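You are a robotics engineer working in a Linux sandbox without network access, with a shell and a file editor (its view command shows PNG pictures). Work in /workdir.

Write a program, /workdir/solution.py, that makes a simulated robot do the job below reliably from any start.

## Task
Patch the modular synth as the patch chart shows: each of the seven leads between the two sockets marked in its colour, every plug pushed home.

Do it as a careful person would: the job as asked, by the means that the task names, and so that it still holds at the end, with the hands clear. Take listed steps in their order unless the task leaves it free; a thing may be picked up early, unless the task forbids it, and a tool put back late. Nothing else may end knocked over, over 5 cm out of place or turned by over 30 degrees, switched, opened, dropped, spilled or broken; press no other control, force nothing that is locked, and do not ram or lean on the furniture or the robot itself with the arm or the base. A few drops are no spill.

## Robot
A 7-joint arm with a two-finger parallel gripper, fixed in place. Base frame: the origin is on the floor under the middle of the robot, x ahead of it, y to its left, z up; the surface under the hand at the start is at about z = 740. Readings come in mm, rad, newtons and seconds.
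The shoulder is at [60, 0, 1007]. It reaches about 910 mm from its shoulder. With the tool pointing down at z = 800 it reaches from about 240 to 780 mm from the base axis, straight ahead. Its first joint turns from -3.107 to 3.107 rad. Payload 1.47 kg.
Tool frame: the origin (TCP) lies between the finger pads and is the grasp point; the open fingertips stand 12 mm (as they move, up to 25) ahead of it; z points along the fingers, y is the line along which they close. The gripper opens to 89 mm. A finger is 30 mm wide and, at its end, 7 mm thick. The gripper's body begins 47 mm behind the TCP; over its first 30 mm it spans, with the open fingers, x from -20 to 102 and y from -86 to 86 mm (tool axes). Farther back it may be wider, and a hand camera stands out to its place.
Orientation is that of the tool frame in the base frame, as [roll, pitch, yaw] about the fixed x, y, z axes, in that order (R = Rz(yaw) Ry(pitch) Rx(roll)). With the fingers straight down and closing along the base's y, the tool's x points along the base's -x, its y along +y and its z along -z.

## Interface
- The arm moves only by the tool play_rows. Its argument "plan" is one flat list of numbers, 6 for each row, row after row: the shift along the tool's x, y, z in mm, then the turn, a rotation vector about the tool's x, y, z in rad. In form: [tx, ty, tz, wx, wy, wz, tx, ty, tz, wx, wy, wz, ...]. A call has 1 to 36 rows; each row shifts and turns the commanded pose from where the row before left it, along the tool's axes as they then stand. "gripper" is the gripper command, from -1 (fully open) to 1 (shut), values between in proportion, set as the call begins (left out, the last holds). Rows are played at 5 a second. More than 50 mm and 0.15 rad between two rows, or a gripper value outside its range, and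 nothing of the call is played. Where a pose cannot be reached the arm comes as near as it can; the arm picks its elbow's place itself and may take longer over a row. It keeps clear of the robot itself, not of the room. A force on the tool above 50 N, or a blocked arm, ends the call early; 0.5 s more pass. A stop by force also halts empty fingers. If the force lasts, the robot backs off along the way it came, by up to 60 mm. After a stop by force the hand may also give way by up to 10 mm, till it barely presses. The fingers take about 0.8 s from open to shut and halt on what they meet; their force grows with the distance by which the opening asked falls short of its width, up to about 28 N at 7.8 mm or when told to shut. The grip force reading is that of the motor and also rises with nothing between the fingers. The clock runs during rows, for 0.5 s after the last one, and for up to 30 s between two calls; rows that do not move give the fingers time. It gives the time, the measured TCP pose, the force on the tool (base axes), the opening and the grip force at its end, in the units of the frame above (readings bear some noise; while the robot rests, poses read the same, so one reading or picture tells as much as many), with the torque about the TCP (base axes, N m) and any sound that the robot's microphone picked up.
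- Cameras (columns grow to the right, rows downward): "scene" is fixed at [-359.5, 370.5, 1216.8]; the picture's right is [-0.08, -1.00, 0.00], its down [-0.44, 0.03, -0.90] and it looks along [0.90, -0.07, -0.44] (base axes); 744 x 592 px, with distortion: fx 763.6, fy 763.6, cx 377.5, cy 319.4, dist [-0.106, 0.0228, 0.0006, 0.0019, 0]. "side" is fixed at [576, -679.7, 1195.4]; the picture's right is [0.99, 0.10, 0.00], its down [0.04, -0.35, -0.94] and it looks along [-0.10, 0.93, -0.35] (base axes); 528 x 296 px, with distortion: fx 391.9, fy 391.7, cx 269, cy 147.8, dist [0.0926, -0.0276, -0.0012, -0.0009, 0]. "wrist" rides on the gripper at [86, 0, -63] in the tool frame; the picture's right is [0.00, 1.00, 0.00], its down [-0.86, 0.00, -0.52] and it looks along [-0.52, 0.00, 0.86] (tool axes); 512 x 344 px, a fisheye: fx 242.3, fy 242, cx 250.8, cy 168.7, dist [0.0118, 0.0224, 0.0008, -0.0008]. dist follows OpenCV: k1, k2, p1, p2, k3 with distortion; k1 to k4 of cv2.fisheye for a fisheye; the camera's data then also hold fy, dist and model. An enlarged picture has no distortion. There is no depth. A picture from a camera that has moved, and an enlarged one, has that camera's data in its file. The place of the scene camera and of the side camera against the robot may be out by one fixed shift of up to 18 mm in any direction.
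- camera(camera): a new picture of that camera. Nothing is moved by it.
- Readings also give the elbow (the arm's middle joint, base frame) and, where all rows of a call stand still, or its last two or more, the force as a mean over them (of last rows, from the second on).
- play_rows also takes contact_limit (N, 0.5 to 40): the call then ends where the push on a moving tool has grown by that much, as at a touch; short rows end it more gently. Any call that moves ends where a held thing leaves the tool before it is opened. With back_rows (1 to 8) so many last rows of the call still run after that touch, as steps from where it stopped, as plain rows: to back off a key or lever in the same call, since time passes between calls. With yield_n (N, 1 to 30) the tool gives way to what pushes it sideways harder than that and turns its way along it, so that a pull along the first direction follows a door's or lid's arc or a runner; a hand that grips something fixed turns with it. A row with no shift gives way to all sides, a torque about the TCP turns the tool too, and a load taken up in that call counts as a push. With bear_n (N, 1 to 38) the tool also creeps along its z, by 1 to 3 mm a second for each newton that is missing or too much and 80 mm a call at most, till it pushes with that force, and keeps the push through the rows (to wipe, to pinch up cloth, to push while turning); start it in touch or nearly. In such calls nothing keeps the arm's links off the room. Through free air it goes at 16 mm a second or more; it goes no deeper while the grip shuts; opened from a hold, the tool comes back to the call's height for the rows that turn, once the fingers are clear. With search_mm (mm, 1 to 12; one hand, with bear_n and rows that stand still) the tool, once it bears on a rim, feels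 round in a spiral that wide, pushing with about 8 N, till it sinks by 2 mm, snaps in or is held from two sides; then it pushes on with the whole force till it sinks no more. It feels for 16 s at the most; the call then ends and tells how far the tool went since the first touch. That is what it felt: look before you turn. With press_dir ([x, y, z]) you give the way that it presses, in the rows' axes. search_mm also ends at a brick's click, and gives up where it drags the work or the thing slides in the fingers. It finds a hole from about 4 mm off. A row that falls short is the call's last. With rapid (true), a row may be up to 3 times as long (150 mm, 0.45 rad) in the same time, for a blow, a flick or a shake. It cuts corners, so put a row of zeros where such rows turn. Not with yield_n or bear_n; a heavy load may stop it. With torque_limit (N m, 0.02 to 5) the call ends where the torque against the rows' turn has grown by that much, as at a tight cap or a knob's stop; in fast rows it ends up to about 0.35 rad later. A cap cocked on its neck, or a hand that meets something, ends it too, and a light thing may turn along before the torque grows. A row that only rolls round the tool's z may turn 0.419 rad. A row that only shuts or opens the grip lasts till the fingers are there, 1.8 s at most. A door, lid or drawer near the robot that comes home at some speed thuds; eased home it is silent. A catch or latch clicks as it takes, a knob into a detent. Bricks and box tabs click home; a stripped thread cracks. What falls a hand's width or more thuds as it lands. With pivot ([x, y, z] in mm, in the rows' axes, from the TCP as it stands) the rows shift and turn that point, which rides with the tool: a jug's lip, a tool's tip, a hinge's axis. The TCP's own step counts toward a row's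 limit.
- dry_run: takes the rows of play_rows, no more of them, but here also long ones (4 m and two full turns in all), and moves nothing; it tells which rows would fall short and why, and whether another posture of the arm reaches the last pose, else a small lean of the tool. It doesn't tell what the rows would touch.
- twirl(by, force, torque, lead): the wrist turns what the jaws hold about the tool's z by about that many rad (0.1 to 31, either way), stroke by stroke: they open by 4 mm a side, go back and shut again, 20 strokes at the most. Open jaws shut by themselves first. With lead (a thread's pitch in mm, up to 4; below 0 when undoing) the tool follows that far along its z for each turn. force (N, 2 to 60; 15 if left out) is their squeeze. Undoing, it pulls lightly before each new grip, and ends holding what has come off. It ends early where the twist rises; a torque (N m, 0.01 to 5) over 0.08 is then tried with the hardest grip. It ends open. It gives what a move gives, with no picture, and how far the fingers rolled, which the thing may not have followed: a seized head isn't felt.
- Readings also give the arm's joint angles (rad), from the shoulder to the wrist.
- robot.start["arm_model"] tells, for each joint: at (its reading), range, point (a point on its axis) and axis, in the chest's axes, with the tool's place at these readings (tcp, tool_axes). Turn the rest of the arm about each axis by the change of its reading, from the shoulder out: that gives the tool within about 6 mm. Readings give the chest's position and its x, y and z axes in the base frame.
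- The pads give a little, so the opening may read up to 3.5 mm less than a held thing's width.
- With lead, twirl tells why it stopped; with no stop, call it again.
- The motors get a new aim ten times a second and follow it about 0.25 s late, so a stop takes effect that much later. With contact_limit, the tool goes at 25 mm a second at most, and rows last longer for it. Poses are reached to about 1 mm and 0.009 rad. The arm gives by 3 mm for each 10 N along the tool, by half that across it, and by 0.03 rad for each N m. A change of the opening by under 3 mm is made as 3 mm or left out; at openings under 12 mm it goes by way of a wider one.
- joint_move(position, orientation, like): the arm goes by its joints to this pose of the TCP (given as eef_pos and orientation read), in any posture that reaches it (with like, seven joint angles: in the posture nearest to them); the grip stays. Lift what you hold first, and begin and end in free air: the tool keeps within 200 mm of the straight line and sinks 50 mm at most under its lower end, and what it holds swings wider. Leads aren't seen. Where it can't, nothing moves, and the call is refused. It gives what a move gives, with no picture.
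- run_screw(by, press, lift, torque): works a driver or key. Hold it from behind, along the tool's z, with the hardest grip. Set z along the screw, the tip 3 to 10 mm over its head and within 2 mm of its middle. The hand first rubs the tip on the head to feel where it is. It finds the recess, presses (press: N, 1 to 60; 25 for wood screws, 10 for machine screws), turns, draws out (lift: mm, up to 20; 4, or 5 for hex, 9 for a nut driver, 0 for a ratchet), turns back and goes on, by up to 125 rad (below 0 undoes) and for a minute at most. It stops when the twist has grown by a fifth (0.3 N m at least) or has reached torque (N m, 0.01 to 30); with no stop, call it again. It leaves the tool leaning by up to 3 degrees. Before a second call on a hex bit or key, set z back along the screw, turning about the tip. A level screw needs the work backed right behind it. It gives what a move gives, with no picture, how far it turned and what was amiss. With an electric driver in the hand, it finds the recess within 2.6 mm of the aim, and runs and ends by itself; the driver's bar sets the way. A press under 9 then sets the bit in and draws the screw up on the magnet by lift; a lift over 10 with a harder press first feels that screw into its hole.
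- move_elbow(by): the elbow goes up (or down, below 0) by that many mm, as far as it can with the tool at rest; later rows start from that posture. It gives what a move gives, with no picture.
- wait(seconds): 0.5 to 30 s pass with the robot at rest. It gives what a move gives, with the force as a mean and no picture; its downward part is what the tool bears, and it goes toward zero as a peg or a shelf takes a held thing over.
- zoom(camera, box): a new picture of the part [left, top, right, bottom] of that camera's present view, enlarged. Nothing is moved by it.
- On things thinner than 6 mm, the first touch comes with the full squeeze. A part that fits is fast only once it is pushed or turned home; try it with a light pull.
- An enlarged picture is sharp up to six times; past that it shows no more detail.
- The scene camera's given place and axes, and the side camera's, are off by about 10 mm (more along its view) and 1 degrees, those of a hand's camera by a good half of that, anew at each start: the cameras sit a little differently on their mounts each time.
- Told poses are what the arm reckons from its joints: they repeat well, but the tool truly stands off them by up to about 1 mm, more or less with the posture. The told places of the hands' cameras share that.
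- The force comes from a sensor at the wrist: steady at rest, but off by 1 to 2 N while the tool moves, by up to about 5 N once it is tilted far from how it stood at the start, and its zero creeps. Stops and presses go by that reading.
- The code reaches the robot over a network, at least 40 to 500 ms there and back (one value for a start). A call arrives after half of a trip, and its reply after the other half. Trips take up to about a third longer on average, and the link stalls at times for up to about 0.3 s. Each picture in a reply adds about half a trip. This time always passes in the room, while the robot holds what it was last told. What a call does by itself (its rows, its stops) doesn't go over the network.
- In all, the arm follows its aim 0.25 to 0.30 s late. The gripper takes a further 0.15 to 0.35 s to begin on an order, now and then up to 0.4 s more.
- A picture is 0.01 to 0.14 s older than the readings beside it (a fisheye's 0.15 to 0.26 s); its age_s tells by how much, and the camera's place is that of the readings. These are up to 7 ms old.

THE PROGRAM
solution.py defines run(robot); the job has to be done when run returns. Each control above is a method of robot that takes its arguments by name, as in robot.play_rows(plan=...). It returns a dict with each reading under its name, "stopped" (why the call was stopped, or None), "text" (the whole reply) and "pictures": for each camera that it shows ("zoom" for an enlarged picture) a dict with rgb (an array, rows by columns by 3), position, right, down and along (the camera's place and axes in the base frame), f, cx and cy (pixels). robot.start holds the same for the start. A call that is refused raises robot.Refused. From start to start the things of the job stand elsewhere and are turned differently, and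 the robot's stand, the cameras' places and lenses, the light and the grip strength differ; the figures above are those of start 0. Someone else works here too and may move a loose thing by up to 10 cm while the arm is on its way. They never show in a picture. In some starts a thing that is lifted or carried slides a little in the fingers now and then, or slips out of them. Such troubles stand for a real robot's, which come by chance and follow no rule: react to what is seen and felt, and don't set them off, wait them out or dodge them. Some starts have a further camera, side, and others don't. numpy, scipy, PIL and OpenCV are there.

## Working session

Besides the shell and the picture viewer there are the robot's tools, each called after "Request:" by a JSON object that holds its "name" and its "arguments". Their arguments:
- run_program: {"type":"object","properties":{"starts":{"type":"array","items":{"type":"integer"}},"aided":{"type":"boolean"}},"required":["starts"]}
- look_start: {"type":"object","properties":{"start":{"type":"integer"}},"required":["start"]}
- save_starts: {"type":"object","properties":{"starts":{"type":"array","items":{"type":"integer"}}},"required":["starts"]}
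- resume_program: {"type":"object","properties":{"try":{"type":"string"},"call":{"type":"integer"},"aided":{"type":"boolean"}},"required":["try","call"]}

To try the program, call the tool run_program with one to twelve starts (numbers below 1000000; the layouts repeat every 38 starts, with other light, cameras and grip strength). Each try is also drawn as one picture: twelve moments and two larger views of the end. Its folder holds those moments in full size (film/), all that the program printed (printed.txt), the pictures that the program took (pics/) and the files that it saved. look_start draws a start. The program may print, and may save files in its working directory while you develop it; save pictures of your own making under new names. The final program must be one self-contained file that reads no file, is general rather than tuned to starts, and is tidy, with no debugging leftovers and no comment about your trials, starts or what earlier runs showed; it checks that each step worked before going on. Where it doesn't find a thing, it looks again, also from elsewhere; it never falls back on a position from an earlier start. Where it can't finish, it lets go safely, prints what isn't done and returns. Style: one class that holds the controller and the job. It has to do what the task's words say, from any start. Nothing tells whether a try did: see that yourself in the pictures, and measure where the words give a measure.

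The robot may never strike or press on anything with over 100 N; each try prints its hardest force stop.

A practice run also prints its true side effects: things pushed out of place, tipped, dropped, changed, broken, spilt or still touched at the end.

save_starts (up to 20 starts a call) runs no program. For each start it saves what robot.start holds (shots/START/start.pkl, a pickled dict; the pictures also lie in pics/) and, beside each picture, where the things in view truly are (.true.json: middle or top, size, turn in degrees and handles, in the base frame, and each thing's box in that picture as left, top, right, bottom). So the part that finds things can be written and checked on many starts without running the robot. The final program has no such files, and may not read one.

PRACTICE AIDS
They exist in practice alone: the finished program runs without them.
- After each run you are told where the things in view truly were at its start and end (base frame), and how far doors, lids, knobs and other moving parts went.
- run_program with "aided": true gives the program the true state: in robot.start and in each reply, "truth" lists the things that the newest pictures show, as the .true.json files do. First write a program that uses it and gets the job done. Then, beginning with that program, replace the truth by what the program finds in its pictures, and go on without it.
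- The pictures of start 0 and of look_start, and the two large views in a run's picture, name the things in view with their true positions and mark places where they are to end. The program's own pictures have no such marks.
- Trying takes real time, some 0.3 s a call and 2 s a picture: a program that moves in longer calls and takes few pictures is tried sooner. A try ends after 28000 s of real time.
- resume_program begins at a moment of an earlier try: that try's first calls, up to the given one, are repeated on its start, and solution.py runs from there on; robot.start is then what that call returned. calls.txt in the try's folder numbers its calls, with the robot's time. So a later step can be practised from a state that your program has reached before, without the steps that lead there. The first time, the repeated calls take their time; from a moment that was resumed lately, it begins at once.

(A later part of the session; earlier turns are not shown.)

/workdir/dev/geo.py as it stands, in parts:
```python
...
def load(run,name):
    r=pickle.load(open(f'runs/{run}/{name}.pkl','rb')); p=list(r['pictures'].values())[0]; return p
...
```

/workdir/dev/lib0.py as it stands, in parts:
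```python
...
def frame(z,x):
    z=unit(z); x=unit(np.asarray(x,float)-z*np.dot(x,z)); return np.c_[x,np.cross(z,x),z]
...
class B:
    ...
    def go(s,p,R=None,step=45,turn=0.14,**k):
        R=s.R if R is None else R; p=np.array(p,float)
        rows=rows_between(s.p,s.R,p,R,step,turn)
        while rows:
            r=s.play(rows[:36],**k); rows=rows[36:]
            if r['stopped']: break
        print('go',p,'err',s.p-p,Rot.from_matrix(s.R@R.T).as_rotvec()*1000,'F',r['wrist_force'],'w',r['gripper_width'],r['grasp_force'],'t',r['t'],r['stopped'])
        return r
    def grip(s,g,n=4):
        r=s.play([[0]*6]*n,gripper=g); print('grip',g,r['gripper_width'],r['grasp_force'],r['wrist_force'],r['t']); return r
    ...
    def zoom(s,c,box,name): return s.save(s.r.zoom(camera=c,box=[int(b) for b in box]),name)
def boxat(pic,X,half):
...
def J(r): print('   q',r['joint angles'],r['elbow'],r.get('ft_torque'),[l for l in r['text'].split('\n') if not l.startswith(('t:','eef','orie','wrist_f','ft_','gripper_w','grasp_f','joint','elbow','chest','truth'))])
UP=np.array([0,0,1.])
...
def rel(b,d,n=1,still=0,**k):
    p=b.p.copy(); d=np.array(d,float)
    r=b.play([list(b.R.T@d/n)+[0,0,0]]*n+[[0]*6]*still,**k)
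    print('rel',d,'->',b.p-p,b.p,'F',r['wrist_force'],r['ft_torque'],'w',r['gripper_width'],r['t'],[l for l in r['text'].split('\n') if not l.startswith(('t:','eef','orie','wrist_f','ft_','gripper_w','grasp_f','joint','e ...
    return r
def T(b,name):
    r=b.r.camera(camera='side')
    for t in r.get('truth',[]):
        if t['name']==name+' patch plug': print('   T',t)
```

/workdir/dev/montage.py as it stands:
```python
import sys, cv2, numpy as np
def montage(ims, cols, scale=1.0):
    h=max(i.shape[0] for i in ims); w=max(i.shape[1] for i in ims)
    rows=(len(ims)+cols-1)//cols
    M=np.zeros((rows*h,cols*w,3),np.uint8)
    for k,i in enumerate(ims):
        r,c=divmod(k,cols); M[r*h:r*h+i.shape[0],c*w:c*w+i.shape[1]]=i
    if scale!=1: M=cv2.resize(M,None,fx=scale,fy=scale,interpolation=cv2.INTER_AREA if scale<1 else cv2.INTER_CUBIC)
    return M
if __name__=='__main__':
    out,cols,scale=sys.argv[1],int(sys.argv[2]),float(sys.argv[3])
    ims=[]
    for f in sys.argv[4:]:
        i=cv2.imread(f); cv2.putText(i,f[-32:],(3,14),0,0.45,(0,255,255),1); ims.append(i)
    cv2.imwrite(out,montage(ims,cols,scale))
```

Request:
{"name": "resume_program", "arguments": {"try": "007_start0", "call": 30, "aided": true}}

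```text
start 0: the program ran to its end; ended at 72 s after 24 calls; force stops 0; side effects: mod yellow lead a is still touched; picture: runs/008_start0/film.png
truly, at the start (base frame, mm): red patch lead middle [283.0, 505.0, 742.0]; red patch plug middle [331.0, 419.0, 745.0], turned -135.0 degrees; red patch plug middle [364.0, 448.0, 745.0], turned -135.0 degrees; yellow patch lead middle [489.0, -21.0, 742.0]; yellow patch plug middle [442.0, 67.0, 745.0], turned -162.0 degrees; yellow patch plug middle [485.0, 79.0, 745.0], turned -162.0 degrees; purple patch lead middle [802.0, -9.0, 742.0]; purple patch plug middle [735.0, 65.0, 745.0], turned -148.0 degrees; purple patch plug middle [773.0, 86.0, 745.0], turned -147.0 degrees; blue patch lead middle [153.0, 332.0, 742.0]; blue patch plug middle [233.0, 273.0, 745.0], turned -111.0 degrees; blue patch plug middle [250.0, 314.0, 745.0], turned -111.0 degrees; green patch lead middle [442.0, 588.0, 742.0]; green patch plug middle [495.0, 503.0, 745.0], turned -132.0 degrees; green patch plug middle [526.0, 534.0, 745.0], turned -132.0 degrees; orange patch lead middle [719.0, -47.0, 742.0]
truly, at the end (base frame, mm): red patch lead middle [283.0, 505.0, 742.0]; red patch plug middle [331.0, 419.0, 745.0], turned -135.0 degrees; red patch plug middle [364.0, 448.0, 745.0], turned -135.0 degrees; yellow patch lead middle [538.0, 237.0, 824.0]; yellow patch plug middle [501.0, 253.0, 803.0], turned 49.0 degrees; yellow patch plug middle [476.0, 152.0, 766.0], turned 4.0 degrees; purple patch lead middle [802.0, -9.0, 742.0]; purple patch plug middle [735.0, 65.0, 745.0], turned -148.0 degrees; purple patch plug middle [773.0, 86.0, 745.0], turned -147.0 degrees; blue patch lead middle [153.0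, 332.0, 742.0]; blue patch plug middle [233.0, 273.0, 745.0], turned -111.0 degrees; blue patch plug middle [250.0, 314.0, 745.0], turned -111.0 degrees; green patch lead middle [442.0, 588.0, 742.0]; green patch plug middle [495.0, 503.0, 745.0], turned -132.0 degrees; green patch plug middle [526.0, 534.0, 745.0], turned -132.0 degrees; orange patch lead middle [719.0, -47.0, 742.0]
'yellow patch plug', 'centre': [501.0, 253.0, 812.0], 'size': [10.0, 10.0, 50.0], 'yaw': 49.0, 'tilt': 2, 'foot_top_z': [787.0, 837.0]}
   T {'name': 'yellow patch plug', 'centre': [476.0, 152.0, 766.0], 'size': [10.0, 10.0, 50.0], 'yaw': 4.0, 'tilt': 47, 'foot_top_z': [744.0, 788.0]}
rel [ 0.   0.  -1.2] -> [0.  0.  0.1] [499.2 249.3 840.4] F [-1.8, -0.4, -3.5] [-0.09, -0.08, -0.08] w 9.9 51.1 []
rel [-0.39 -0.49 -1.2 ] -> [-0.1  0.  -0.1] [499.1 249.3 840.3] F [-1.4, -0.1, 0.7] [-0.06, -0.12, -0.07] w 9.9 52.4 []
rel [-0.24 -0.39 -1.2 ] -> [-0.1 -0.2  0. ] [499.  249.1 840.3] F [-1.3, 1.1, 2.6] [0.03, -0.11, -0.07] w 9.9 53.7 []
rel [-0.21  0.04 -1.2 ] -> [-0.2  0.  -0.1] [498.8 249.1 840.2] F [0.0, 1.5, 3.9] [0.02, -0.12, -0.05] w 9.9 55.0 []
rel [ 0.24  0.17 -1.2 ] -> [ 0.1 -0.1 -2.3] [498.9 249.  837.9] F [-2.4, -0.4, 5.3] [-0.07, -0.06, -0.08] w 9.9 56.2 []
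rel [-0.59 -0.49 -1.2 ] -> [-0.2 -0.2 -0.2] [498.7 248.8 837.7] F [-1.2, 0.2, 6.3] [-0.04, -0.13, -0.08] w 9.9 57.4 []
rel [-0.17 -0.28 -1.2 ] -> [ 0.2  0.  -0.4] [498.9 248.8 837.3] F [-1.4, 0.0, 8.2] [-0.04, -0.11, -0.08] w 9.9 58.7 []
rel [-0.24 -0.35 -1.2 ] -> [-0.1 -0.1  0. ] [498.8 248.7 837.3] F [-0.8, 1.6, 8.1] [0.04, -0.15, -0.07] w 9.9 60.0 []
rel [-0.04  0.21 -1.2 ] -> [ 0.1  0.1 -0.5] [498.9 248.8 836.8] F [-2.0, -0.6, 11.0] [-0.04, -0.12, -0.07] w 9.9 61.2 []
rel [-0.45 -0.56 -1.2 ] -> [-0.2 -0.1 -0.4] [498.7 248.7 836.4] F [-1.9, 0.5, 13.0] [-0.01, -0.1, -0.07] w 9.9 62.5 []
rel [-0.42 -0.17 -1.2 ] -> [-0.2  0.  -0.3] [498.5 248.7 836.1] F [-0.9, 0.3, 14.4] [0.02, -0.14, -0.06] w 9.9 63.8 []
rel [-0.07 -0.24 -1.2 ] -> [ 0.   0.2 -0.6] [498.5 248.9 835.5] F [-1.4, 0.0, 16.6] [-0.03, -0.13, -0.07] w 9.9 65.0 []
rel [-0.24 -0.35 -1.2 ] -> [-0.1 -0.1 -0.3] [498.4 248.8 835.2] F [-1.5, 0.8, 18.5] [0.03, -0.15, -0.07] w 9.9 66.3 []
rel [-0.28 -0.07 -1.2 ] -> [-0.2 -0.1 -2.3] [498.2 248.7 832.9] F [-0.3, 1.6, 15.1] [0.07, -0.18, -0.06] w 9.9 67.5 []
rel [ 0.14  0.21 -1.2 ] -> [ 0.1  0.1 -1.8] [498.3 248.8 831.1] F [-0.8, 0.2, 15.6] [0.02, -0.17, -0.04] w 9.9 68.8 ['heard: snap']
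rel [-0.04 -0.28 -1.2 ] -> [-0.1 -0.1  0. ] [498.2 248.7 831.1] F [-0.7, 1.6, 16.7] [0.06, -0.18, -0.05] w 9.9 70.1 []
   T {'name': 'yellow patch plug', 'centre': [501.0, 253.0, 803.0], 'size': [10.0, 10.0, 50.0], 'yaw': 49.0, 'tilt': 1, 'foot_top_z': [778.0, 828.0]}
   T {'name': 'yellow patch plug', 'centre': [476.0, 152.0, 766.0], 'size': [10.0, 10.0, 50.0], 'yaw': 4.0, 'tilt': 47, 'foot_top_z': [744.0, 788.0]}
```

```bash
cd /workdir; head -5 runs/008_start0/printed.txt | cut -c1-170; cat > dev/col.py <<'E'
import json,pickle,numpy as np,cv2
import matplotlib; matplotlib.use('Agg')
E
python3 dev/col.py; python3 - <<'E'
import json,pickle,numpy as np,cv2
np.set_printoptions(precision=2, suppress=True, linewidth=200)
for s in range(28):
    th=json.load(open(f'shots/{s}/pics/000_scene.true.json'))['things']
    pl=[t for t in th if 'plug' in t['name']]
    print(s,'z',sorted(set(t['centre'][2] for t in pl)),'tilt',sorted(set(t['tilt'] for t in pl)),'r',' '.join(f"{t['name'][0]}{np.hypot(*t['centre'][:2]):.0f}" for t in pl),'gap',[round(float(np.linalg.norm(np.subtract(pl[i]['centre'],pl[i+1]['centre'])))) for i in range(0,10,2)])
E
```

```text
rel [0.  0.  0.8] -> [0.  0.  0.1] [499.  248.8 837.1] F [-0.4, 2.2, -5.5] [-0.01, -0.21, -0.09] w 10.4 45.7 []
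rel [0.  0.  0.8] -> [0.1 0.1 0. ] [499.1 248.9 837.1] F [-1.6, 0.6, -6.0] [-0.02, -0.11, -0.06] w 10.4 46.9 []
rel [0.  0.  0.8] -> [0.  0.  2.2] [499.1 248.9 839.3] F [-2.1, -0.6, -7.4] [-0.09, -0.1, -0.08] w 10.4 48.1 []
rel [0.  0.  0.8] -> [0.1 0.4 1. ] [499.2 249.3 840.3] F [-1.4, -0.1, -7.3] [-0.06, -0.09, -0.06] w 10.4 49.4 []
   T {'name': 'yellow patch plug', 'centre': [501.0, 253.0, 812.0], 'size': [10.0, 10.0, 50.0], 'yaw': 49.0, 'tilt': 2, 'foot_top_z': [787.0, 837.0]}
0 z [745.0] tilt [90] r r534 r577 y447 y491 p738 p778 b359 b401 g706 g750 gap [44, 45, 43, 44, 44]
1 z [745.0] tilt [88, 90] r r622 r663 y605 y645 p805 p845 b478 b520 g712 g754 gap [41, 44, 44, 44, 42]
2 z [745.0] tilt [90] r r483 r524 y436 y445 p678 p710 b320 b362 g590 g630 gap [44, 44, 44, 43, 44]
3 z [745.0] tilt [90] r r508 r551 y398 y441 p670 p709 b319 b356 g580 g621 gap [44, 45, 44, 45, 44]
4 z [745.0, 746.0] tilt [89, 90] r r546 r588 y495 y538 p725 p755 b405 b443 g674 g705 gap [45, 44, 44, 44, 44]
5 z [745.0] tilt [88, 90] r r506 r547 y379 y423 p679 p715 b353 b396 g612 g656 gap [44, 44, 37, 44, 44]
6 z [745.0] tilt [90] r r579 r623 y521 y555 p767 p789 b379 b420 g715 g760 gap [44, 44, 45, 44, 44]
7 z [745.0] tilt [90] r r585 r627 y426 y470 p732 p762 b382 b417 g723 g765 gap [44, 44, 44, 44, 44]
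8 z [745.0] tilt [88, 89, 90] r r490 r532 y385 y408 p708 p748 b325 b368 g599 g643 gap [43, 45, 44, 44, 44]
9 z [745.0] tilt [88, 90] r r501 r544 y393 y415 p728 p755 b311 b348 g588 g629 gap [44, 45, 44, 43, 44]
10 z [745.0] tilt [90] r r645 r657 y473 y517 p691 p729 b388 b432 g729 g771 gap [26, 44, 44, 43, 43]
11 z [745.0] tilt [90] r r458 r497 y370 y399 p639 p669 b308 b343 g562 g593 gap [45, 45, 43, 44, 44]
12 z [745.0] tilt [90] r r436 r480 y338 y382 p615 p646 b243 b285 g501 g544 gap [44, 44, 43, 45, 44]
13 z [745.0] tilt [90] r r565 r607 y395 y437 p634 p677 b422 b452 g687 g730 gap [44, 45, 44, 44, 44]
14 z [745.0] tilt [88, 90] r r435 r477 y363 y390 p682 p699 b255 b296 g521 g551 gap [43, 44, 43, 44, 32]
15 z [745.0] tilt [90] r r539 r578 y486 y524 p666 p700 b323 b366 g724 g766 gap [44, 43, 36, 45, 43]
16 z [745.0] tilt [90] r r586 r623 y423 y459 p672 p715 b373 b414 g659 g701 gap [44, 44, 45, 44, 45]
17 z [745.0] tilt [90] r r588 r628 y496 y541 p750 p790 b405 b442 g706 g750 gap [44, 44, 44, 44, 44]
18 z [745.0] tilt [90] r r557 r596 y418 y460 p680 p713 b353 b394 g742 g784 gap [44, 43, 44, 44, 44]
19 z [745.0] tilt [90] r r596 r645 y461 y504 p707 p743 b451 b495 g709 g753 gap [52, 44, 44, 44, 44]
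20 z [745.0] tilt [90] r r490 r532 y448 y471 p674 p709 b337 b372 g612 g653 gap [44, 44, 44, 44, 44]
21 z [745.0] tilt [90] r r530 r571 y333 y375 p617 p658 b382 b419 g594 g632 gap [44, 44, 44, 45, 44]
22 z [745.0] tilt [90] r r534 r575 y488 y524 p749 p791 b378 b414 g618 g653 gap [44, 44, 43, 45, 44]
23 z [745.0] tilt [90] r r493 r530 y343 y384 p645 p669 b375 b412 g647 g690 gap [44, 44, 44, 43, 44]
24 z [745.0] tilt [90] r r515 r558 y438 y473 p616 p647 b359 b397 g601 g637 gap [44, 44, 32, 44, 44]
25 z [745.0] tilt [90] r r573 r616 y555 y592 p774 p818 b488 b514 g763 g807 gap [43, 44, 44, 45, 44]
26 z [745.0] tilt [90] r r535 r579 y433 y477 p745 p782 b357 b401 g616 g660 gap [44, 44, 44, 45, 45]
27 z [745.0] tilt [90] r r600 r643 y483 y521 p719 p762 b382 b423 g704 g742 gap [43, 44, 44, 44, 44]Traceback (most recent call last):
  File "/workdir/dev/col.py", line 2, in <module>
    import matplotlib; matplotlib.use('Agg')
    ^^^^^^^^^^^^^^^^^
ModuleNotFoundError: No module named 'matplotlib'
```

```bash
cd /workdir; cat > dev/e3.py <<'E'
def run(robot):
    b=B(robot); P=pickle.load(open('/workdir/shots/0/start.pkl','rb'))['pictures']
    u=np.array([0.7545,-0.6564,0]); v=np.array([0.6564,0.7545,0]); s=np.array([501.28,249.76,789.5])
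    R=b.R.copy()
    for n in (12,18,24):
        t=time.time()
        try: r=rel(b,[0,0,0],0,6,bear_n=n,yield_n=1,press_dir=list(b.R.T@-UP))
        except robot.Refused as e: print(e); break
        print(Rot.from_matrix(b.R@R.T).as_rotvec()*57.3,time.time()-t)
        if 'snap' in r['text']: print(r.keys()); break
    r=rel(b,[0,0,0],0,3,yield_n=1)
    T(b,'yellow')
    b.grip(0.6,1); print(b.p)
    rel(b,[0,0,14],1,0)
    b.grip(1,1)
    b.zoom('scene',boxat(P['scene'],s+UP*25,45),'j')
    b.grip(0.6,1)
    rel(b,[0,0,6],1,0)
    b.grip(1,1)
    b.zoom('scene',boxat(P['scene'],s+UP*25,45),'j')
    for i in range(6):
        r=rel(b,-v*1.2+[0,0,-4],1,1); 
        if r['wrist_force'][2]>35: break
    b.zoom('scene',boxat(P['scene'],s+UP*25,45),'j')
E
cat dev/lib0.py dev/e3.py > solution.py
```

```text
(no output)
```

Request:
{"name": "resume_program", "arguments": {"try": "007_start0", "call": 30, "aided": true}}

```text
start 0: the program ran to its end; ended at 70 s after 20 calls; force stops 0; side effects: mod yellow lead a is still touched; mod yellow lead is still touched; picture: runs/009_start0/film.png
truly, at the start (base frame, mm): red patch lead middle [283.0, 505.0, 742.0]; red patch plug middle [331.0, 419.0, 745.0], turned -135.0 degrees; red patch plug middle [364.0, 448.0, 745.0], turned -135.0 degrees; yellow patch lead middle [489.0, -21.0, 742.0]; yellow patch plug middle [442.0, 67.0, 745.0], turned -162.0 degrees; yellow patch plug middle [485.0, 79.0, 745.0], turned -162.0 degrees; purple patch lead middle [802.0, -9.0, 742.0]; purple patch plug middle [735.0, 65.0, 745.0], turned -148.0 degrees; purple patch plug middle [773.0, 86.0, 745.0], turned -147.0 degrees; blue patch lead middle [153.0, 332.0, 742.0]; blue patch plug middle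 [233.0, 273.0, 745.0], turned -111.0 degrees; blue patch plug middle [250.0, 314.0, 745.0], turned -111.0 degrees; green patch lead middle [442.0, 588.0, 742.0]; green patch plug middle [495.0, 503.0, 745.0], turned -132.0 degrees; green patch plug middle [526.0, 534.0, 745.0], turned -132.0 degrees; orange patch lead middle [719.0, -47.0, 742.0]
truly, at the end (base frame, mm): red patch lead middle [283.0, 505.0, 742.0]; red patch plug middle [331.0, 419.0, 745.0], turned -135.0 degrees; red patch plug middle [364.0, 448.0, 745.0], turned -135.0 degrees; yellow patch lead middle [544.0, 246.0, 821.0]; yellow patch plug middle [501.0, 252.0, 803.0], turned 49.0 degrees; yellow patch plug middle [481.0, 162.0, 771.0], turned -25.0 degrees; purple patch lead middle [802.0, -9.0, 742.0]; purple patch plug middle [735.0, 65.0, 745.0], turned -148.0 degrees; purple patch plug middle [773.0, 86.0, 745.0], turned -147.0 degrees; blue patch lead middle [153.0, 332.0, 742.0]; blue patch plug middle [233.0, 273.0, 745.0], turned -111.0 degrees; blue patch plug middle [250.0, 314.0, 745.0], turned -111.0 degrees; green patch lead middle [442.0, 588.0, 742.0]; green patch plug middle [495.0, 503.0, 745.0], turned -132.0 degrees; green patch plug middle [526.0, 534.0, 745.0], turned -132.0 degrees; orange patch lead middle [719.0, -47.0, 742.0]
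solution.py:48: RuntimeWarning: invalid value encountered in divide
  r=b.play([list(b.R.T@d/n)+[0,0,0]]*n+[[0]*6]*still,**k)
rel [0. 0. 0.] -> [ 0.1  0.5 -0.6] [499.1 249.3 836.4] F [-2.4, 0.1, 14.6] [0.04, -0.16, -0.08] w 9.9 45.7 []
[ 0.42 -0.56  0.19] 2.8215789794921875
rel [0. 0. 0.] -> [-0.5 -0.1 -0.7] [498.6 249.2 835.7] F [-1.4, 0.5, 18.4] [0.1, -0.17, -0.06] w 9.9 47.8 []
[ 0.69 -0.86  0.16] 2.4066758155822754
rel [0. 0. 0.] -> [-0.3 -0.4 -5. ] [498.3 248.8 830.7] F [-3.1, -1.1, 27.4] [0.04, -0.18, -0.05] w 9.9 49.8 ['heard: snap']
[ 1.12 -1.42  0.07] 3.6283164024353027
dict_keys(['stopped', 'text', 't', 'eef_pos', 'orientation', 'wrist_force', 'mean force', 'ft_torque', 'gripper_width', 'grasp_force', 'joint angles', 'elbow', "joints allow a turn about the tool's z of", 'chest position', 'chest axes', 'heard', 'truth', 'pictures'])
rel [0. 0. 0.] -> [-0.7 -0.7  0. ] [497.6 248.1 830.7] F [4.7, 6.2, -1.8] [0.14, -0.31, -0.07] w 9.9 51.3 []
   T {'name': 'yellow patch plug', 'centre': [500.0, 252.0, 803.0], 'size': [10.0, 10.0, 50.0], 'yaw': 49.0, 'tilt': 1, 'foot_top_z': [778.0, 828.0]}
   T {'name': 'yellow patch plug', 'centre': [476.0, 152.0, 766.0], 'size': [10.0, 10.0, 50.0], 'yaw': 4.0, 'tilt': 48, 'foot_top_z': [744.0, 788.0]}
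grip 0.6 17.9 0.1 [-0.3, 1.1, -1.7] 53.9
[497.6 248.2 830.7]
rel [ 0.  0. 14.] -> [-1.9 -1.6 14. ] [495.7 246.6 844.7] F [-0.5, 1.0, -1.7] [-0.01, -0.14, -0.07] w 17.9 54.9 []
grip 1 6.4 27.3 [-0.2, 1.1, -1.7] 56.3
grip 0.6 17.9 0.1 [-0.4, 1.1, -1.7] 58.5
rel [0. 0. 6.] -> [-0.2  0.1  6.3] [495.5 246.8 850.8] F [-0.4, 0.9, -1.8] [0.01, -0.13, -0.05] w 17.9 59.6 []
grip 1 5.1 26.7 [-0.3, 0.9, -1.9] 61.2
rel [-0.79 -0.91 -4.  ] -> [-0.1 -0.2 -0.1] [495.5 246.6 850.6] F [0.0, 1.3, 4.3] [0.03, -0.12, -0.07] w 5.1 63.0 []
rel [-0.79 -0.91 -4.  ] -> [ 0.2 -0.2 -0.1] [495.7 246.4 850.5] F [-1.6, 0.8, 13.2] [0.02, -0.12, -0.08] w 5.1 64.3 []
rel [-0.79 -0.91 -4.  ] -> [ 0.5  0.4 -0.5] [496.2 246.8 850. ] F [-0.9, 0.8, 20.7] [0.12, -0.18, -0.04] w 5.1 65.5 []
rel [-0.79 -0.91 -4.  ] -> [-0.3  0.1 -1.2] [495.9 246.9 848.8] F [0.4, 1.6, 25.0] [0.16, -0.29, -0.07] w 5.6 66.7 []
rel [-0.79 -0.91 -4.  ] -> [-0.4 -0.6 -4. ] [495.5 246.3 844.8] F [1.4, 3.2, 25.6] [0.21, -0.28, -0.06] w 6.4 67.9 []
rel [-0.79 -0.91 -4.  ] -> [-0.3 -0.4 -2.7] [495.2 245.9 842.1] F [2.9, 4.9, 26.1] [0.23, -0.33, -0.06] w 6.7 69.2 []
```

```bash
cd /workdir; R=$(ls -d runs/* | tail -1); cut -c1-330 $R/printed.txt; python3 dev/montage.py dev/out/m.png 3 0.6 $(ls $R/pics/*zoom.png)
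```

```text
solution.py:48: RuntimeWarning: invalid value encountered in divide
  r=b.play([list(b.R.T@d/n)+[0,0,0]]*n+[[0]*6]*still,**k)
rel [0. 0. 0.] -> [ 0.1  0.5 -0.6] [499.1 249.3 836.4] F [-2.4, 0.1, 14.6] [0.04, -0.16, -0.08] w 9.9 45.7 []
[ 0.42 -0.56  0.19] 2.8215789794921875
rel [0. 0. 0.] -> [-0.5 -0.1 -0.7] [498.6 249.2 835.7] F [-1.4, 0.5, 18.4] [0.1, -0.17, -0.06] w 9.9 47.8 []
[ 0.69 -0.86  0.16] 2.4066758155822754
rel [0. 0. 0.] -> [-0.3 -0.4 -5. ] [498.3 248.8 830.7] F [-3.1, -1.1, 27.4] [0.04, -0.18, -0.05] w 9.9 49.8 ['heard: snap']
[ 1.12 -1.42  0.07] 3.6283164024353027
dict_keys(['stopped', 'text', 't', 'eef_pos', 'orientation', 'wrist_force', 'mean force', 'ft_torque', 'gripper_width', 'grasp_force', 'joint angles', 'elbow', "joints allow a turn about the tool's z of", 'chest position', 'chest axes', 'heard', 'truth', 'pictures'])
rel [0. 0. 0.] -> [-0.7 -0.7  0. ] [497.6 248.1 830.7] F [4.7, 6.2, -1.8] [0.14, -0.31, -0.07] w 9.9 51.3 []
   T {'name': 'yellow patch plug', 'centre': [500.0, 252.0, 803.0], 'size': [10.0, 10.0, 50.0], 'yaw': 49.0, 'tilt': 1, 'foot_top_z': [778.0, 828.0]}
   T {'name': 'yellow patch plug', 'centre': [476.0, 152.0, 766.0], 'size': [10.0, 10.0, 50.0], 'yaw': 4.0, 'tilt': 48, 'foot_top_z': [744.0, 788.0]}
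grip 0.6 17.9 0.1 [-0.3, 1.1, -1.7] 53.9
[497.6 248.2 830.7]
rel [ 0.  0. 14.] -> [-1.9 -1.6 14. ] [495.7 246.6 844.7] F [-0.5, 1.0, -1.7] [-0.01, -0.14, -0.07] w 17.9 54.9 []
grip 1 6.4 27.3 [-0.2, 1.1, -1.7] 56.3
grip 0.6 17.9 0.1 [-0.4, 1.1, -1.7] 58.5
rel [0. 0. 6.] -> [-0.2  0.1  6.3] [495.5 246.8 850.8] F [-0.4, 0.9, -1.8] [0.01, -0.13, -0.05] w 17.9 59.6 []
grip 1 5.1 26.7 [-0.3, 0.9, -1.9] 61.2
rel [-0.79 -0.91 -4.  ] -> [-0.1 -0.2 -0.1] [495.5 246.6 850.6] F [0.0, 1.3, 4.3] [0.03, -0.12, -0.07] w 5.1 63.0 []
rel [-0.79 -0.91 -4.  ] -> [ 0.2 -0.2 -0.1] [495.7 246.4 850.5] F [-1.6, 0.8, 13.2] [0.02, -0.12, -0.08] w 5.1 64.3 []
rel [-0.79 -0.91 -4.  ] -> [ 0.5  0.4 -0.5] [496.2 246.8 850. ] F [-0.9, 0.8, 20.7] [0.12, -0.18, -0.04] w 5.1 65.5 []
rel [-0.79 -0.91 -4.  ] -> [-0.3  0.1 -1.2] [495.9 246.9 848.8] F [0.4, 1.6, 25.0] [0.16, -0.29, -0.07] w 5.6 66.7 []
rel [-0.79 -0.91 -4.  ] -> [-0.4 -0.6 -4. ] [495.5 246.3 844.8] F [1.4, 3.2, 25.6] [0.21, -0.28, -0.06] w 6.4 67.9 []
rel [-0.79 -0.91 -4.  ] -> [-0.3 -0.4 -2.7] [495.2 245.9 842.1] F [2.9, 4.9, 26.1] [0.23, -0.33, -0.06] w 6.7 69.2 []
```

View /workdir/dev/out/m.png

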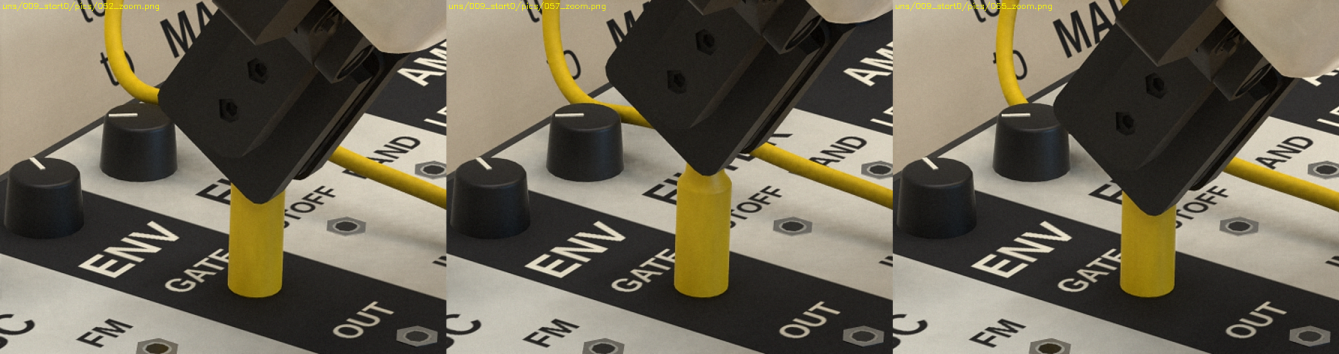

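```bash
cd /workdir; cat > dev/e3.py <<'E'
def run(robot):
    b=B(robot); P=pickle.load(open('/workdir/shots/0/start.pkl','rb'))['pictures']
    u=np.array([0.7545,-0.6564,0]); v=np.array([0.6564,0.7545,0]); s=np.array([501.28,249.76,789.5])
    a=np.array([-0.309,0.951,0]); th=np.radians(60)
    def pics():
        b.zoom('scene',boxat(P['scene'],b.p-UP*90,230),'j'); b.zoom('side',boxat(P['side'],b.p-UP*60,330),'j')
    pics()
    J(b.go(b.p+UP*130,step=20)); pics()
    J(b.go(b.p+UP*130,step=20)); pics()
    J(b.go(b.p,frame(-a*np.cos(th)-UP*np.sin(th),a),step=20,turn=0.08) if 0 else b.go(b.p-UP*50,frame(-a*np.cos(th)-UP*np.sin(th),a),step=20,turn=0.08)); pics()
E
cat dev/lib0.py dev/e3.py > solution.py
```

```text
(no output)
```

Request:
{"name": "resume_program", "arguments": {"try": "004_start0", "call": 16}}

```text
start 0: the program ran to its end; ended at 35 s after 11 calls; force stops 0; side effects: mod yellow lead a is still touched; picture: runs/010_start0/film.png
truly, at the start (base frame, mm): red patch lead middle [283.0, 505.0, 742.0]; red patch plug middle [331.0, 419.0, 745.0], turned -135.0 degrees; red patch plug middle [364.0, 448.0, 745.0], turned -135.0 degrees; yellow patch lead middle [489.0, -21.0, 742.0]; yellow patch plug middle [442.0, 67.0, 745.0], turned -162.0 degrees; yellow patch plug middle [485.0, 79.0, 745.0], turned -162.0 degrees; purple patch lead middle [802.0, -9.0, 742.0]; purple patch plug middle [735.0, 65.0, 745.0], turned -148.0 degrees; purple patch plug middle [773.0, 86.0, 745.0], turned -147.0 degrees; blue patch lead middle [153.0, 332.0, 742.0]; blue patch plug middle [233.0, 273.0, 745.0], turned -111.0 degrees; blue patch plug middle [250.0, 314.0, 745.0], turned -111.0 degrees; green patch lead middle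 [442.0, 588.0, 742.0]; green patch plug middle [495.0, 503.0, 745.0], turned -132.0 degrees; green patch plug middle [526.0, 534.0, 745.0], turned -132.0 degrees; orange patch lead middle [719.0, -47.0, 742.0]
truly, at the end (base frame, mm): red patch lead middle [283.0, 505.0, 742.0]; red patch plug middle [331.0, 419.0, 745.0], turned -135.0 degrees; red patch plug middle [364.0, 448.0, 745.0], turned -135.0 degrees; yellow patch lead middle [463.0, -19.0, 968.0]; yellow patch plug middle [455.0, 27.0, 1037.0], turned -72.0 degrees; yellow patch plug middle [483.0, -19.0, 803.0], turned 135.0 degrees; purple patch lead middle [802.0, -9.0, 742.0]; purple patch plug middle [735.0, 65.0, 745.0], turned -148.0 degrees; purple patch plug middle [773.0, 86.0, 745.0], turned -147.0 degrees; blue patch lead middle [153.0, 332.0, 742.0]; blue patch plug middle [233.0, 273.0, 745.0], turned -111.0 degrees; blue patch plug middle [250.0, 314.0, 745.0], turned -111.0 degrees; green patch lead middle [442.0, 588.0, 742.0]; green patch plug middle [495.0, 503.0, 745.0], turned -132.0 degrees; green patch plug middle [526.0, 534.0, 745.0], turned -132.0 degrees; orange patch lead middle [719.0, -47.0, 742.0]
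go [447.6  47.  977.2] err [ 0.2  0.1 -0.4] [-0.79 -0.79 -0.86] F [1.2, -0.1, -0.7] w 10.4 27.7 t 24.9 None
   q [-0.049, 0.178, -0.316, 2.019, 0.789, 1.747, -2.464] [160.1, -21.1, 1286.9] [0.05, 0.1, 0.13] []
go [ 447.8   47.1 1106.8] err [0.1 0.5 0.5] [-0.31  0.96 -0.27] F [1.1, 0.0, -1.0] w 10.4 27.6 t 28.1 None
   q [-0.068, 0.059, -0.314, 1.808, 0.815, 1.976, -2.225] [126.1, -20.9, 1296.9] [0.06, 0.1, 0.1] []
go [ 447.9   47.6 1057.3] err [ 0.4 -0.3  0.2] [ 1.92 -0.83  0.84] F [0.3, -0.3, 0.0] w 10.4 27.9 t 33.8 None
   q [0.086, -0.326, 0.284, 2.175, -0.445, 1.328, -1.412] [12.9, 11.1, 1301.0] [0.08, 0.07, 0.0] []
```

```bash
cd /workdir; R=$(ls -d runs/* | tail -1); cut -c1-230 $R/printed.txt; python3 dev/montage.py dev/out/m.png 4 0.65 $(ls $R/pics/*zoom.png)
```

```text
go [447.6  47.  977.2] err [ 0.2  0.1 -0.4] [-0.79 -0.79 -0.86] F [1.2, -0.1, -0.7] w 10.4 27.7 t 24.9 None
   q [-0.049, 0.178, -0.316, 2.019, 0.789, 1.747, -2.464] [160.1, -21.1, 1286.9] [0.05, 0.1, 0.13] []
go [ 447.8   47.1 1106.8] err [0.1 0.5 0.5] [-0.31  0.96 -0.27] F [1.1, 0.0, -1.0] w 10.4 27.6 t 28.1 None
   q [-0.068, 0.059, -0.314, 1.808, 0.815, 1.976, -2.225] [126.1, -20.9, 1296.9] [0.06, 0.1, 0.1] []
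go [ 447.9   47.6 1057.3] err [ 0.4 -0.3  0.2] [ 1.92 -0.83  0.84] F [0.3, -0.3, 0.0] w 10.4 27.9 t 33.8 None
   q [0.086, -0.326, 0.284, 2.175, -0.445, 1.328, -1.412] [12.9, 11.1, 1301.0] [0.08, 0.07, 0.0] []
```

View /workdir/dev/out/m.png

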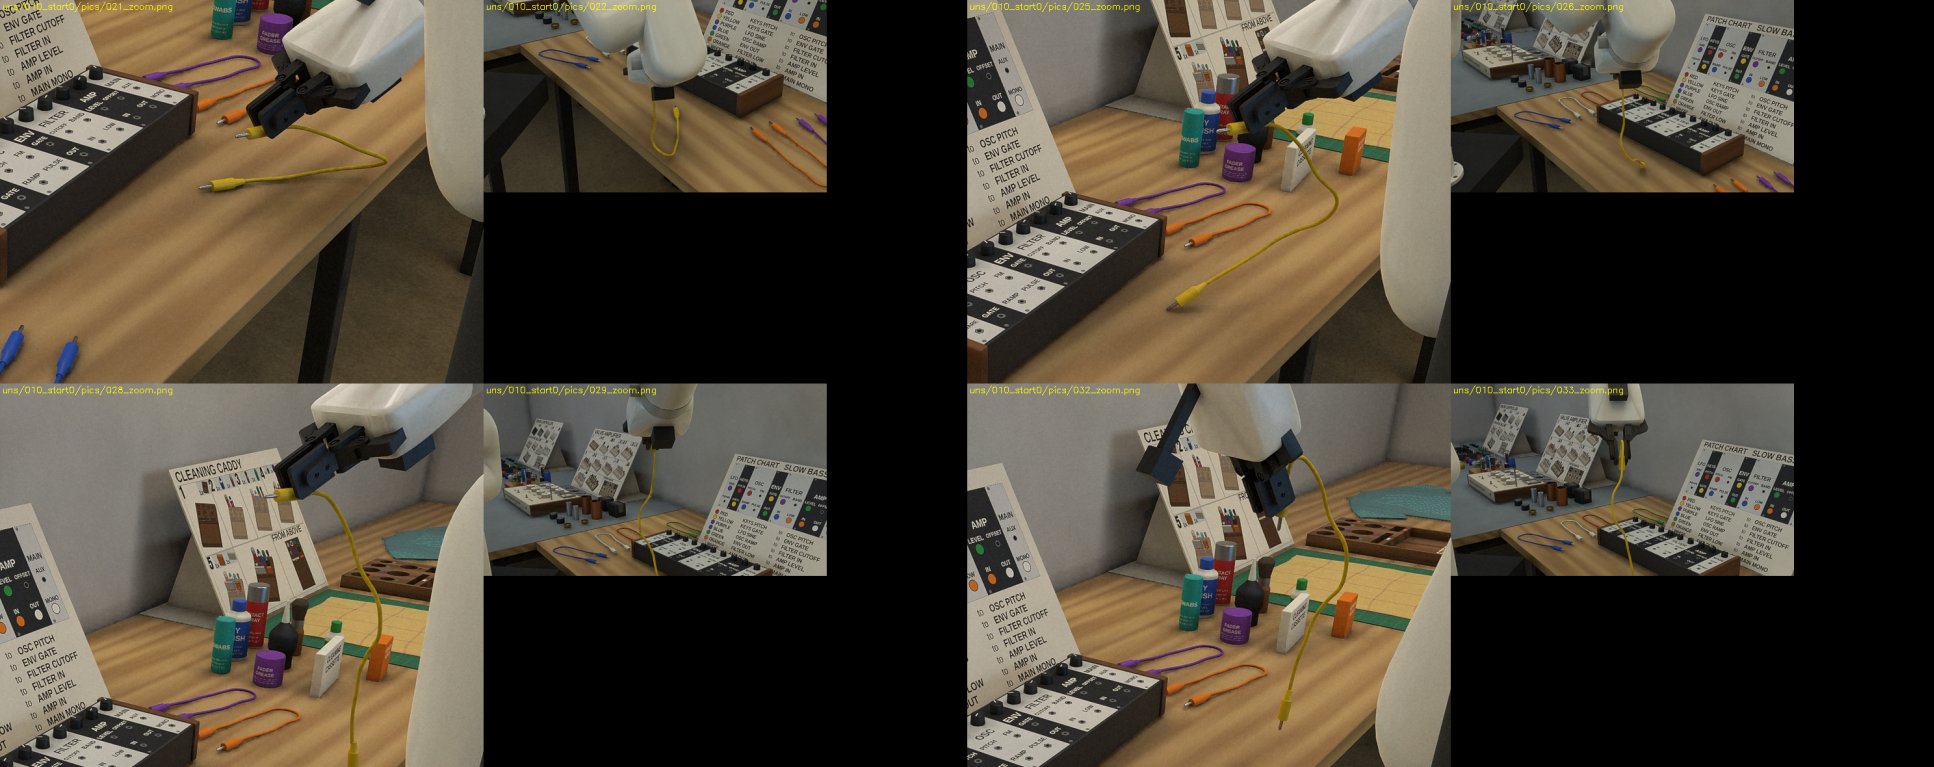

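```bash
cd /workdir; cat > dev/e3.py <<'E'
def run(robot):
    b=B(robot); P=pickle.load(open('/workdir/shots/0/start.pkl','rb'))['pictures']
    u=np.array([0.7545,-0.6564,0]); v=np.array([0.6564,0.7545,0]); s=np.array([501.28,249.76,789.5])
    p0=np.array([488.1,236.7,841.]); R=b.R.copy()
    for off in (-v*1.3,u*1.3,-v*3,v*3,u*2.5):
        b.go(p0+off,R); b.go(p0+off,R)
        t=time.time()
        rel(b,[0,0,0],0,4,bear_n=9,search_mm=4,press_dir=list(b.R.T@-UP)); print(time.time()-t)
        r=robot.zoom(camera='wrist',box=[210,140,290,220]); print([ (t['centre'],t['tilt']) for t in r['truth'] if t['name']=='yellow patch plug'])
        b.go(b.p+UP*15,R)
E
cat dev/lib0.py dev/e3.py > solution.py
```

```text
(no output)
```

Request:
{"name": "resume_program", "arguments": {"try": "004_start0", "call": 20, "aided": true}}

```text
start 0: the program ran to its end; ended at 127 s after 25 calls; force stops 0; side effects: mod yellow lead a is still touched; picture: runs/011_start0/film.png
truly, at the start (base frame, mm): red patch lead middle [283.0, 505.0, 742.0]; red patch plug middle [331.0, 419.0, 745.0], turned -135.0 degrees; red patch plug middle [364.0, 448.0, 745.0], turned -135.0 degrees; yellow patch lead middle [489.0, -21.0, 742.0]; yellow patch plug middle [442.0, 67.0, 745.0], turned -162.0 degrees; yellow patch plug middle [485.0, 79.0, 745.0], turned -162.0 degrees; purple patch lead middle [802.0, -9.0, 742.0]; purple patch plug middle [735.0, 65.0, 745.0], turned -148.0 degrees; purple patch plug middle [773.0, 86.0, 745.0], turned -147.0 degrees; blue patch lead middle [153.0, 332.0, 742.0]; blue patch plug middle [233.0, 273.0, 745.0], turned -111.0 degrees; blue patch plug middle [250.0, 314.0, 745.0], turned -111.0 degrees; green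 patch lead middle [442.0, 588.0, 742.0]; green patch plug middle [495.0, 503.0, 745.0], turned -132.0 degrees; green patch plug middle [526.0, 534.0, 745.0], turned -132.0 degrees; orange patch lead middle [719.0, -47.0, 742.0]
truly, at the end (base frame, mm): red patch lead middle [283.0, 505.0, 742.0]; red patch plug middle [331.0, 419.0, 745.0], turned -135.0 degrees; red patch plug middle [364.0, 448.0, 745.0], turned -135.0 degrees; yellow patch lead middle [559.0, 240.0, 813.0]; yellow patch plug middle [503.0, 245.0, 820.0], turned 49.0 degrees; yellow patch plug middle [478.0, 164.0, 773.0], turned 10.0 degrees; purple patch lead middle [802.0, -9.0, 742.0]; purple patch plug middle [735.0, 65.0, 745.0], turned -148.0 degrees; purple patch plug middle [773.0, 86.0, 745.0], turned -147.0 degrees; blue patch lead middle [153.0, 332.0, 742.0]; blue patch plug middle [233.0, 273.0, 745.0], turned -111.0 degrees; blue patch plug middle [250.0, 314.0, 745.0], turned -111.0 degrees; green patch lead middle [442.0, 588.0, 742.0]; green patch plug middle [495.0, 503.0, 745.0], turned -132.0 degrees; green patch plug middle [526.0, 534.0, 745.0], turned -132.0 degrees; orange patch lead middle [719.0, -47.0, 742.0]
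 [-11.44  11.22  -0.51] F [4.4, -4.3, -4.9] w 10.9 27.5 t 51.7 None
go [489.08 235.85 841.  ] err [-4.18  4.55  2.1 ] [16.6  -0.74 15.08] F [-0.5, 0.8, -2.0] w 10.4 27.8 t 52.8 None
go [489.08 235.85 841.  ] err [-0.38  0.55 -0.3 ] [-1.89 -0.64 -3.  ] F [-0.6, 1.0, -1.8] w 10.4 28.0 t 53.8 None
rel [0. 0. 0.] -> [-1.8  2.  -8.9] [486.9 238.4 831.8] F [-0.3, 0.3, -0.9] [0.01, -0.16, -0.06] w 10.4 59.9 ['the tool went since the first touch: [-2.9, 1.7, -6.0]', 'stopped in row 4: it sank and bears again, or is held from two sides; the commanded pose is now the measured one']
8.533435583114624
[([501.0, 255.0, 812.0], 5), ([475.0, 150.0, 768.0], 52)]
go [486.9 238.4 846.8] err [-0.1  0.3  0.3] [ 3.01 -2.64  1.  ] F [-0.4, 0.9, -1.9] w 9.9 28.1 t 61.4 None
go [486.13 234.44 841.  ] err [-0.23  0.46 -0.3 ] [-4.29  7.24  0.49] F [-0.4, 0.9, -1.5] w 9.9 28.2 t 62.5 None
go [486.13 234.44 841.  ] err [-0.03 -1.14 -0.2 ] [ 2.82 -1.33 -0.5 ] F [-0.7, 0.9, -1.8] w 9.9 27.5 t 63.5 None
rel [0. 0. 0.] -> [  6.9   1.6 -16.6] [493.  234.9 824.2] F [-0.8, 2.1, 6.4] [0.0, -0.18, -0.08] w 9.9 81.1 ['the tool went since the first touch: [5.0, 0.7, -12.1]']
29.081361532211304
[([504.0, 248.0, 809.0], 50), ([479.0, 163.0, 772.0], 55)]
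go [493.  234.9 839.2] err [-1.6 -2.4 -4. ] [-5.61  7.25  0.99] F [-0.7, 1.0, -1.8] w 9.9 27.5 t 82.7 None
go [490.07 238.96 841.  ] err [ 0.13  0.94 -0.6 ] [ 2.86  3.25 -0.49] F [-0.8, 1.1, -1.7] w 9.9 27.7 t 84.0 None
go [490.07 238.96 841.  ] err [-0.07 -0.46  1.  ] [-7.88 -5.97 -1.6 ] F [-0.6, 0.8, -1.4] w 9.9 28.2 t 85.1 None
rel [0. 0. 0.] -> [ -1.2   3.1 -20.8] [488.8 241.6 821.2] F [-3.2, -0.4, 5.2] [-0.09, -0.11, -0.05] w 9.9 103.6 ['the tool went since the first touch: [-2.3, 2.7, -2.8]']
36.45461559295654
[([500.0, 254.0, 806.0], 57), ([478.0, 164.0, 773.0], 56)]
go [488.8 241.6 836.2] err [ 0.4 -0.9 -2.5] [ 1.51 -1.31 14.  ] F [-0.5, 0.6, -1.8] w 9.9 27.8 t 105.1 None
go [489.99 235.06 841.  ] err [ 0.11 -0.06  0.4 ] [-5.11 -1.29  6.5 ] F [-0.8, 1.0, -1.7] w 9.9 28.0 t 106.1 None
go [489.99 235.06 841.  ] err [ 0.01 -0.16  0.3 ] [ 2.43 -3.29 -3.5 ] F [-0.7, 0.7, -1.8] w 9.9 27.3 t 107.2 None
rel [0. 0. 0.] -> [  0.9  -0.1 -19.8] [490.9 234.8 821.5] F [-4.1, 2.4, 6.0] [0.05, -0.02, -0.02] w 9.9 125.6 ['the tool went since the first touch: [0.6, -0.5, 0.1]']
37.54571175575256
[([502.0, 248.0, 807.0], 57), ([478.0, 164.0, 773.0], 56)]
go [490.9 234.8 836.5] err [ 1.3 -2.6 -1.9] [0.96 2.61 0.5 ] F [-0.4, 0.8, -1.6] w 9.9 28.3 t 127.2 None
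```

```bash
cd /workdir; R=$(ls -d runs/* | tail -1); python3 dev/montage.py dev/out/m.png 5 0.7 $(ls $R/pics/*zoom.png)
```

```text
(no output)
```

View /workdir/dev/out/m.png

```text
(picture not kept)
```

```bash
cd /workdir; ls dev runs; head -8 runs/011_start0/printed.txt | cut -c1-300
```

```text
dev:
col.py
e1.py
e2.py
e3.py
geo.py
kin.py
lib0.py
montage.py
out

runs:
003_start0
004_start0
005_start0
006_start0
007_start0
008_start0
009_start0
010_start0
011_start0
go [487.25 235.72 841.  ] err [-0.25  0.18  0.1 ] [-1.14 -1.3   1.  ] F [-0.6, 0.9, -1.8] w 10.4 28.1 t 31.2 None
go [487.25 235.72 841.  ] err [ 0.55 -0.12 -0.2 ] [-1.89 -0.64 -1.  ] F [-0.6, 0.9, -1.7] w 10.4 27.4 t 32.3 None
solution.py:48: RuntimeWarning: invalid value encountered in divide
  r=b.play([list(b.R.T@d/n)+[0,0,0]]*n+[[0]*6]*still,**k)
rel [0. 0. 0.] -> [ -2.1   2.  -14.9] [485.7 237.6 825.9] F [3.0, -9.4, 7.1] [-0.15, -0.39, -0.26] w 10.4 50.1 ['the tool went since the first touch: [-1.9, 1.7, -6.9]']
25.959009170532227
[([500.0, 253.0, 808.0], 2), ([476.0, 151.0, 766.0], 47)]
go [485.7 237.6 840.9] err [-1.9  1.5 -6.3] [-11.44  11.22  -0.51] F [4.4, -4.3, -4.9] w 10.9 27.5 t 51.7 None
```

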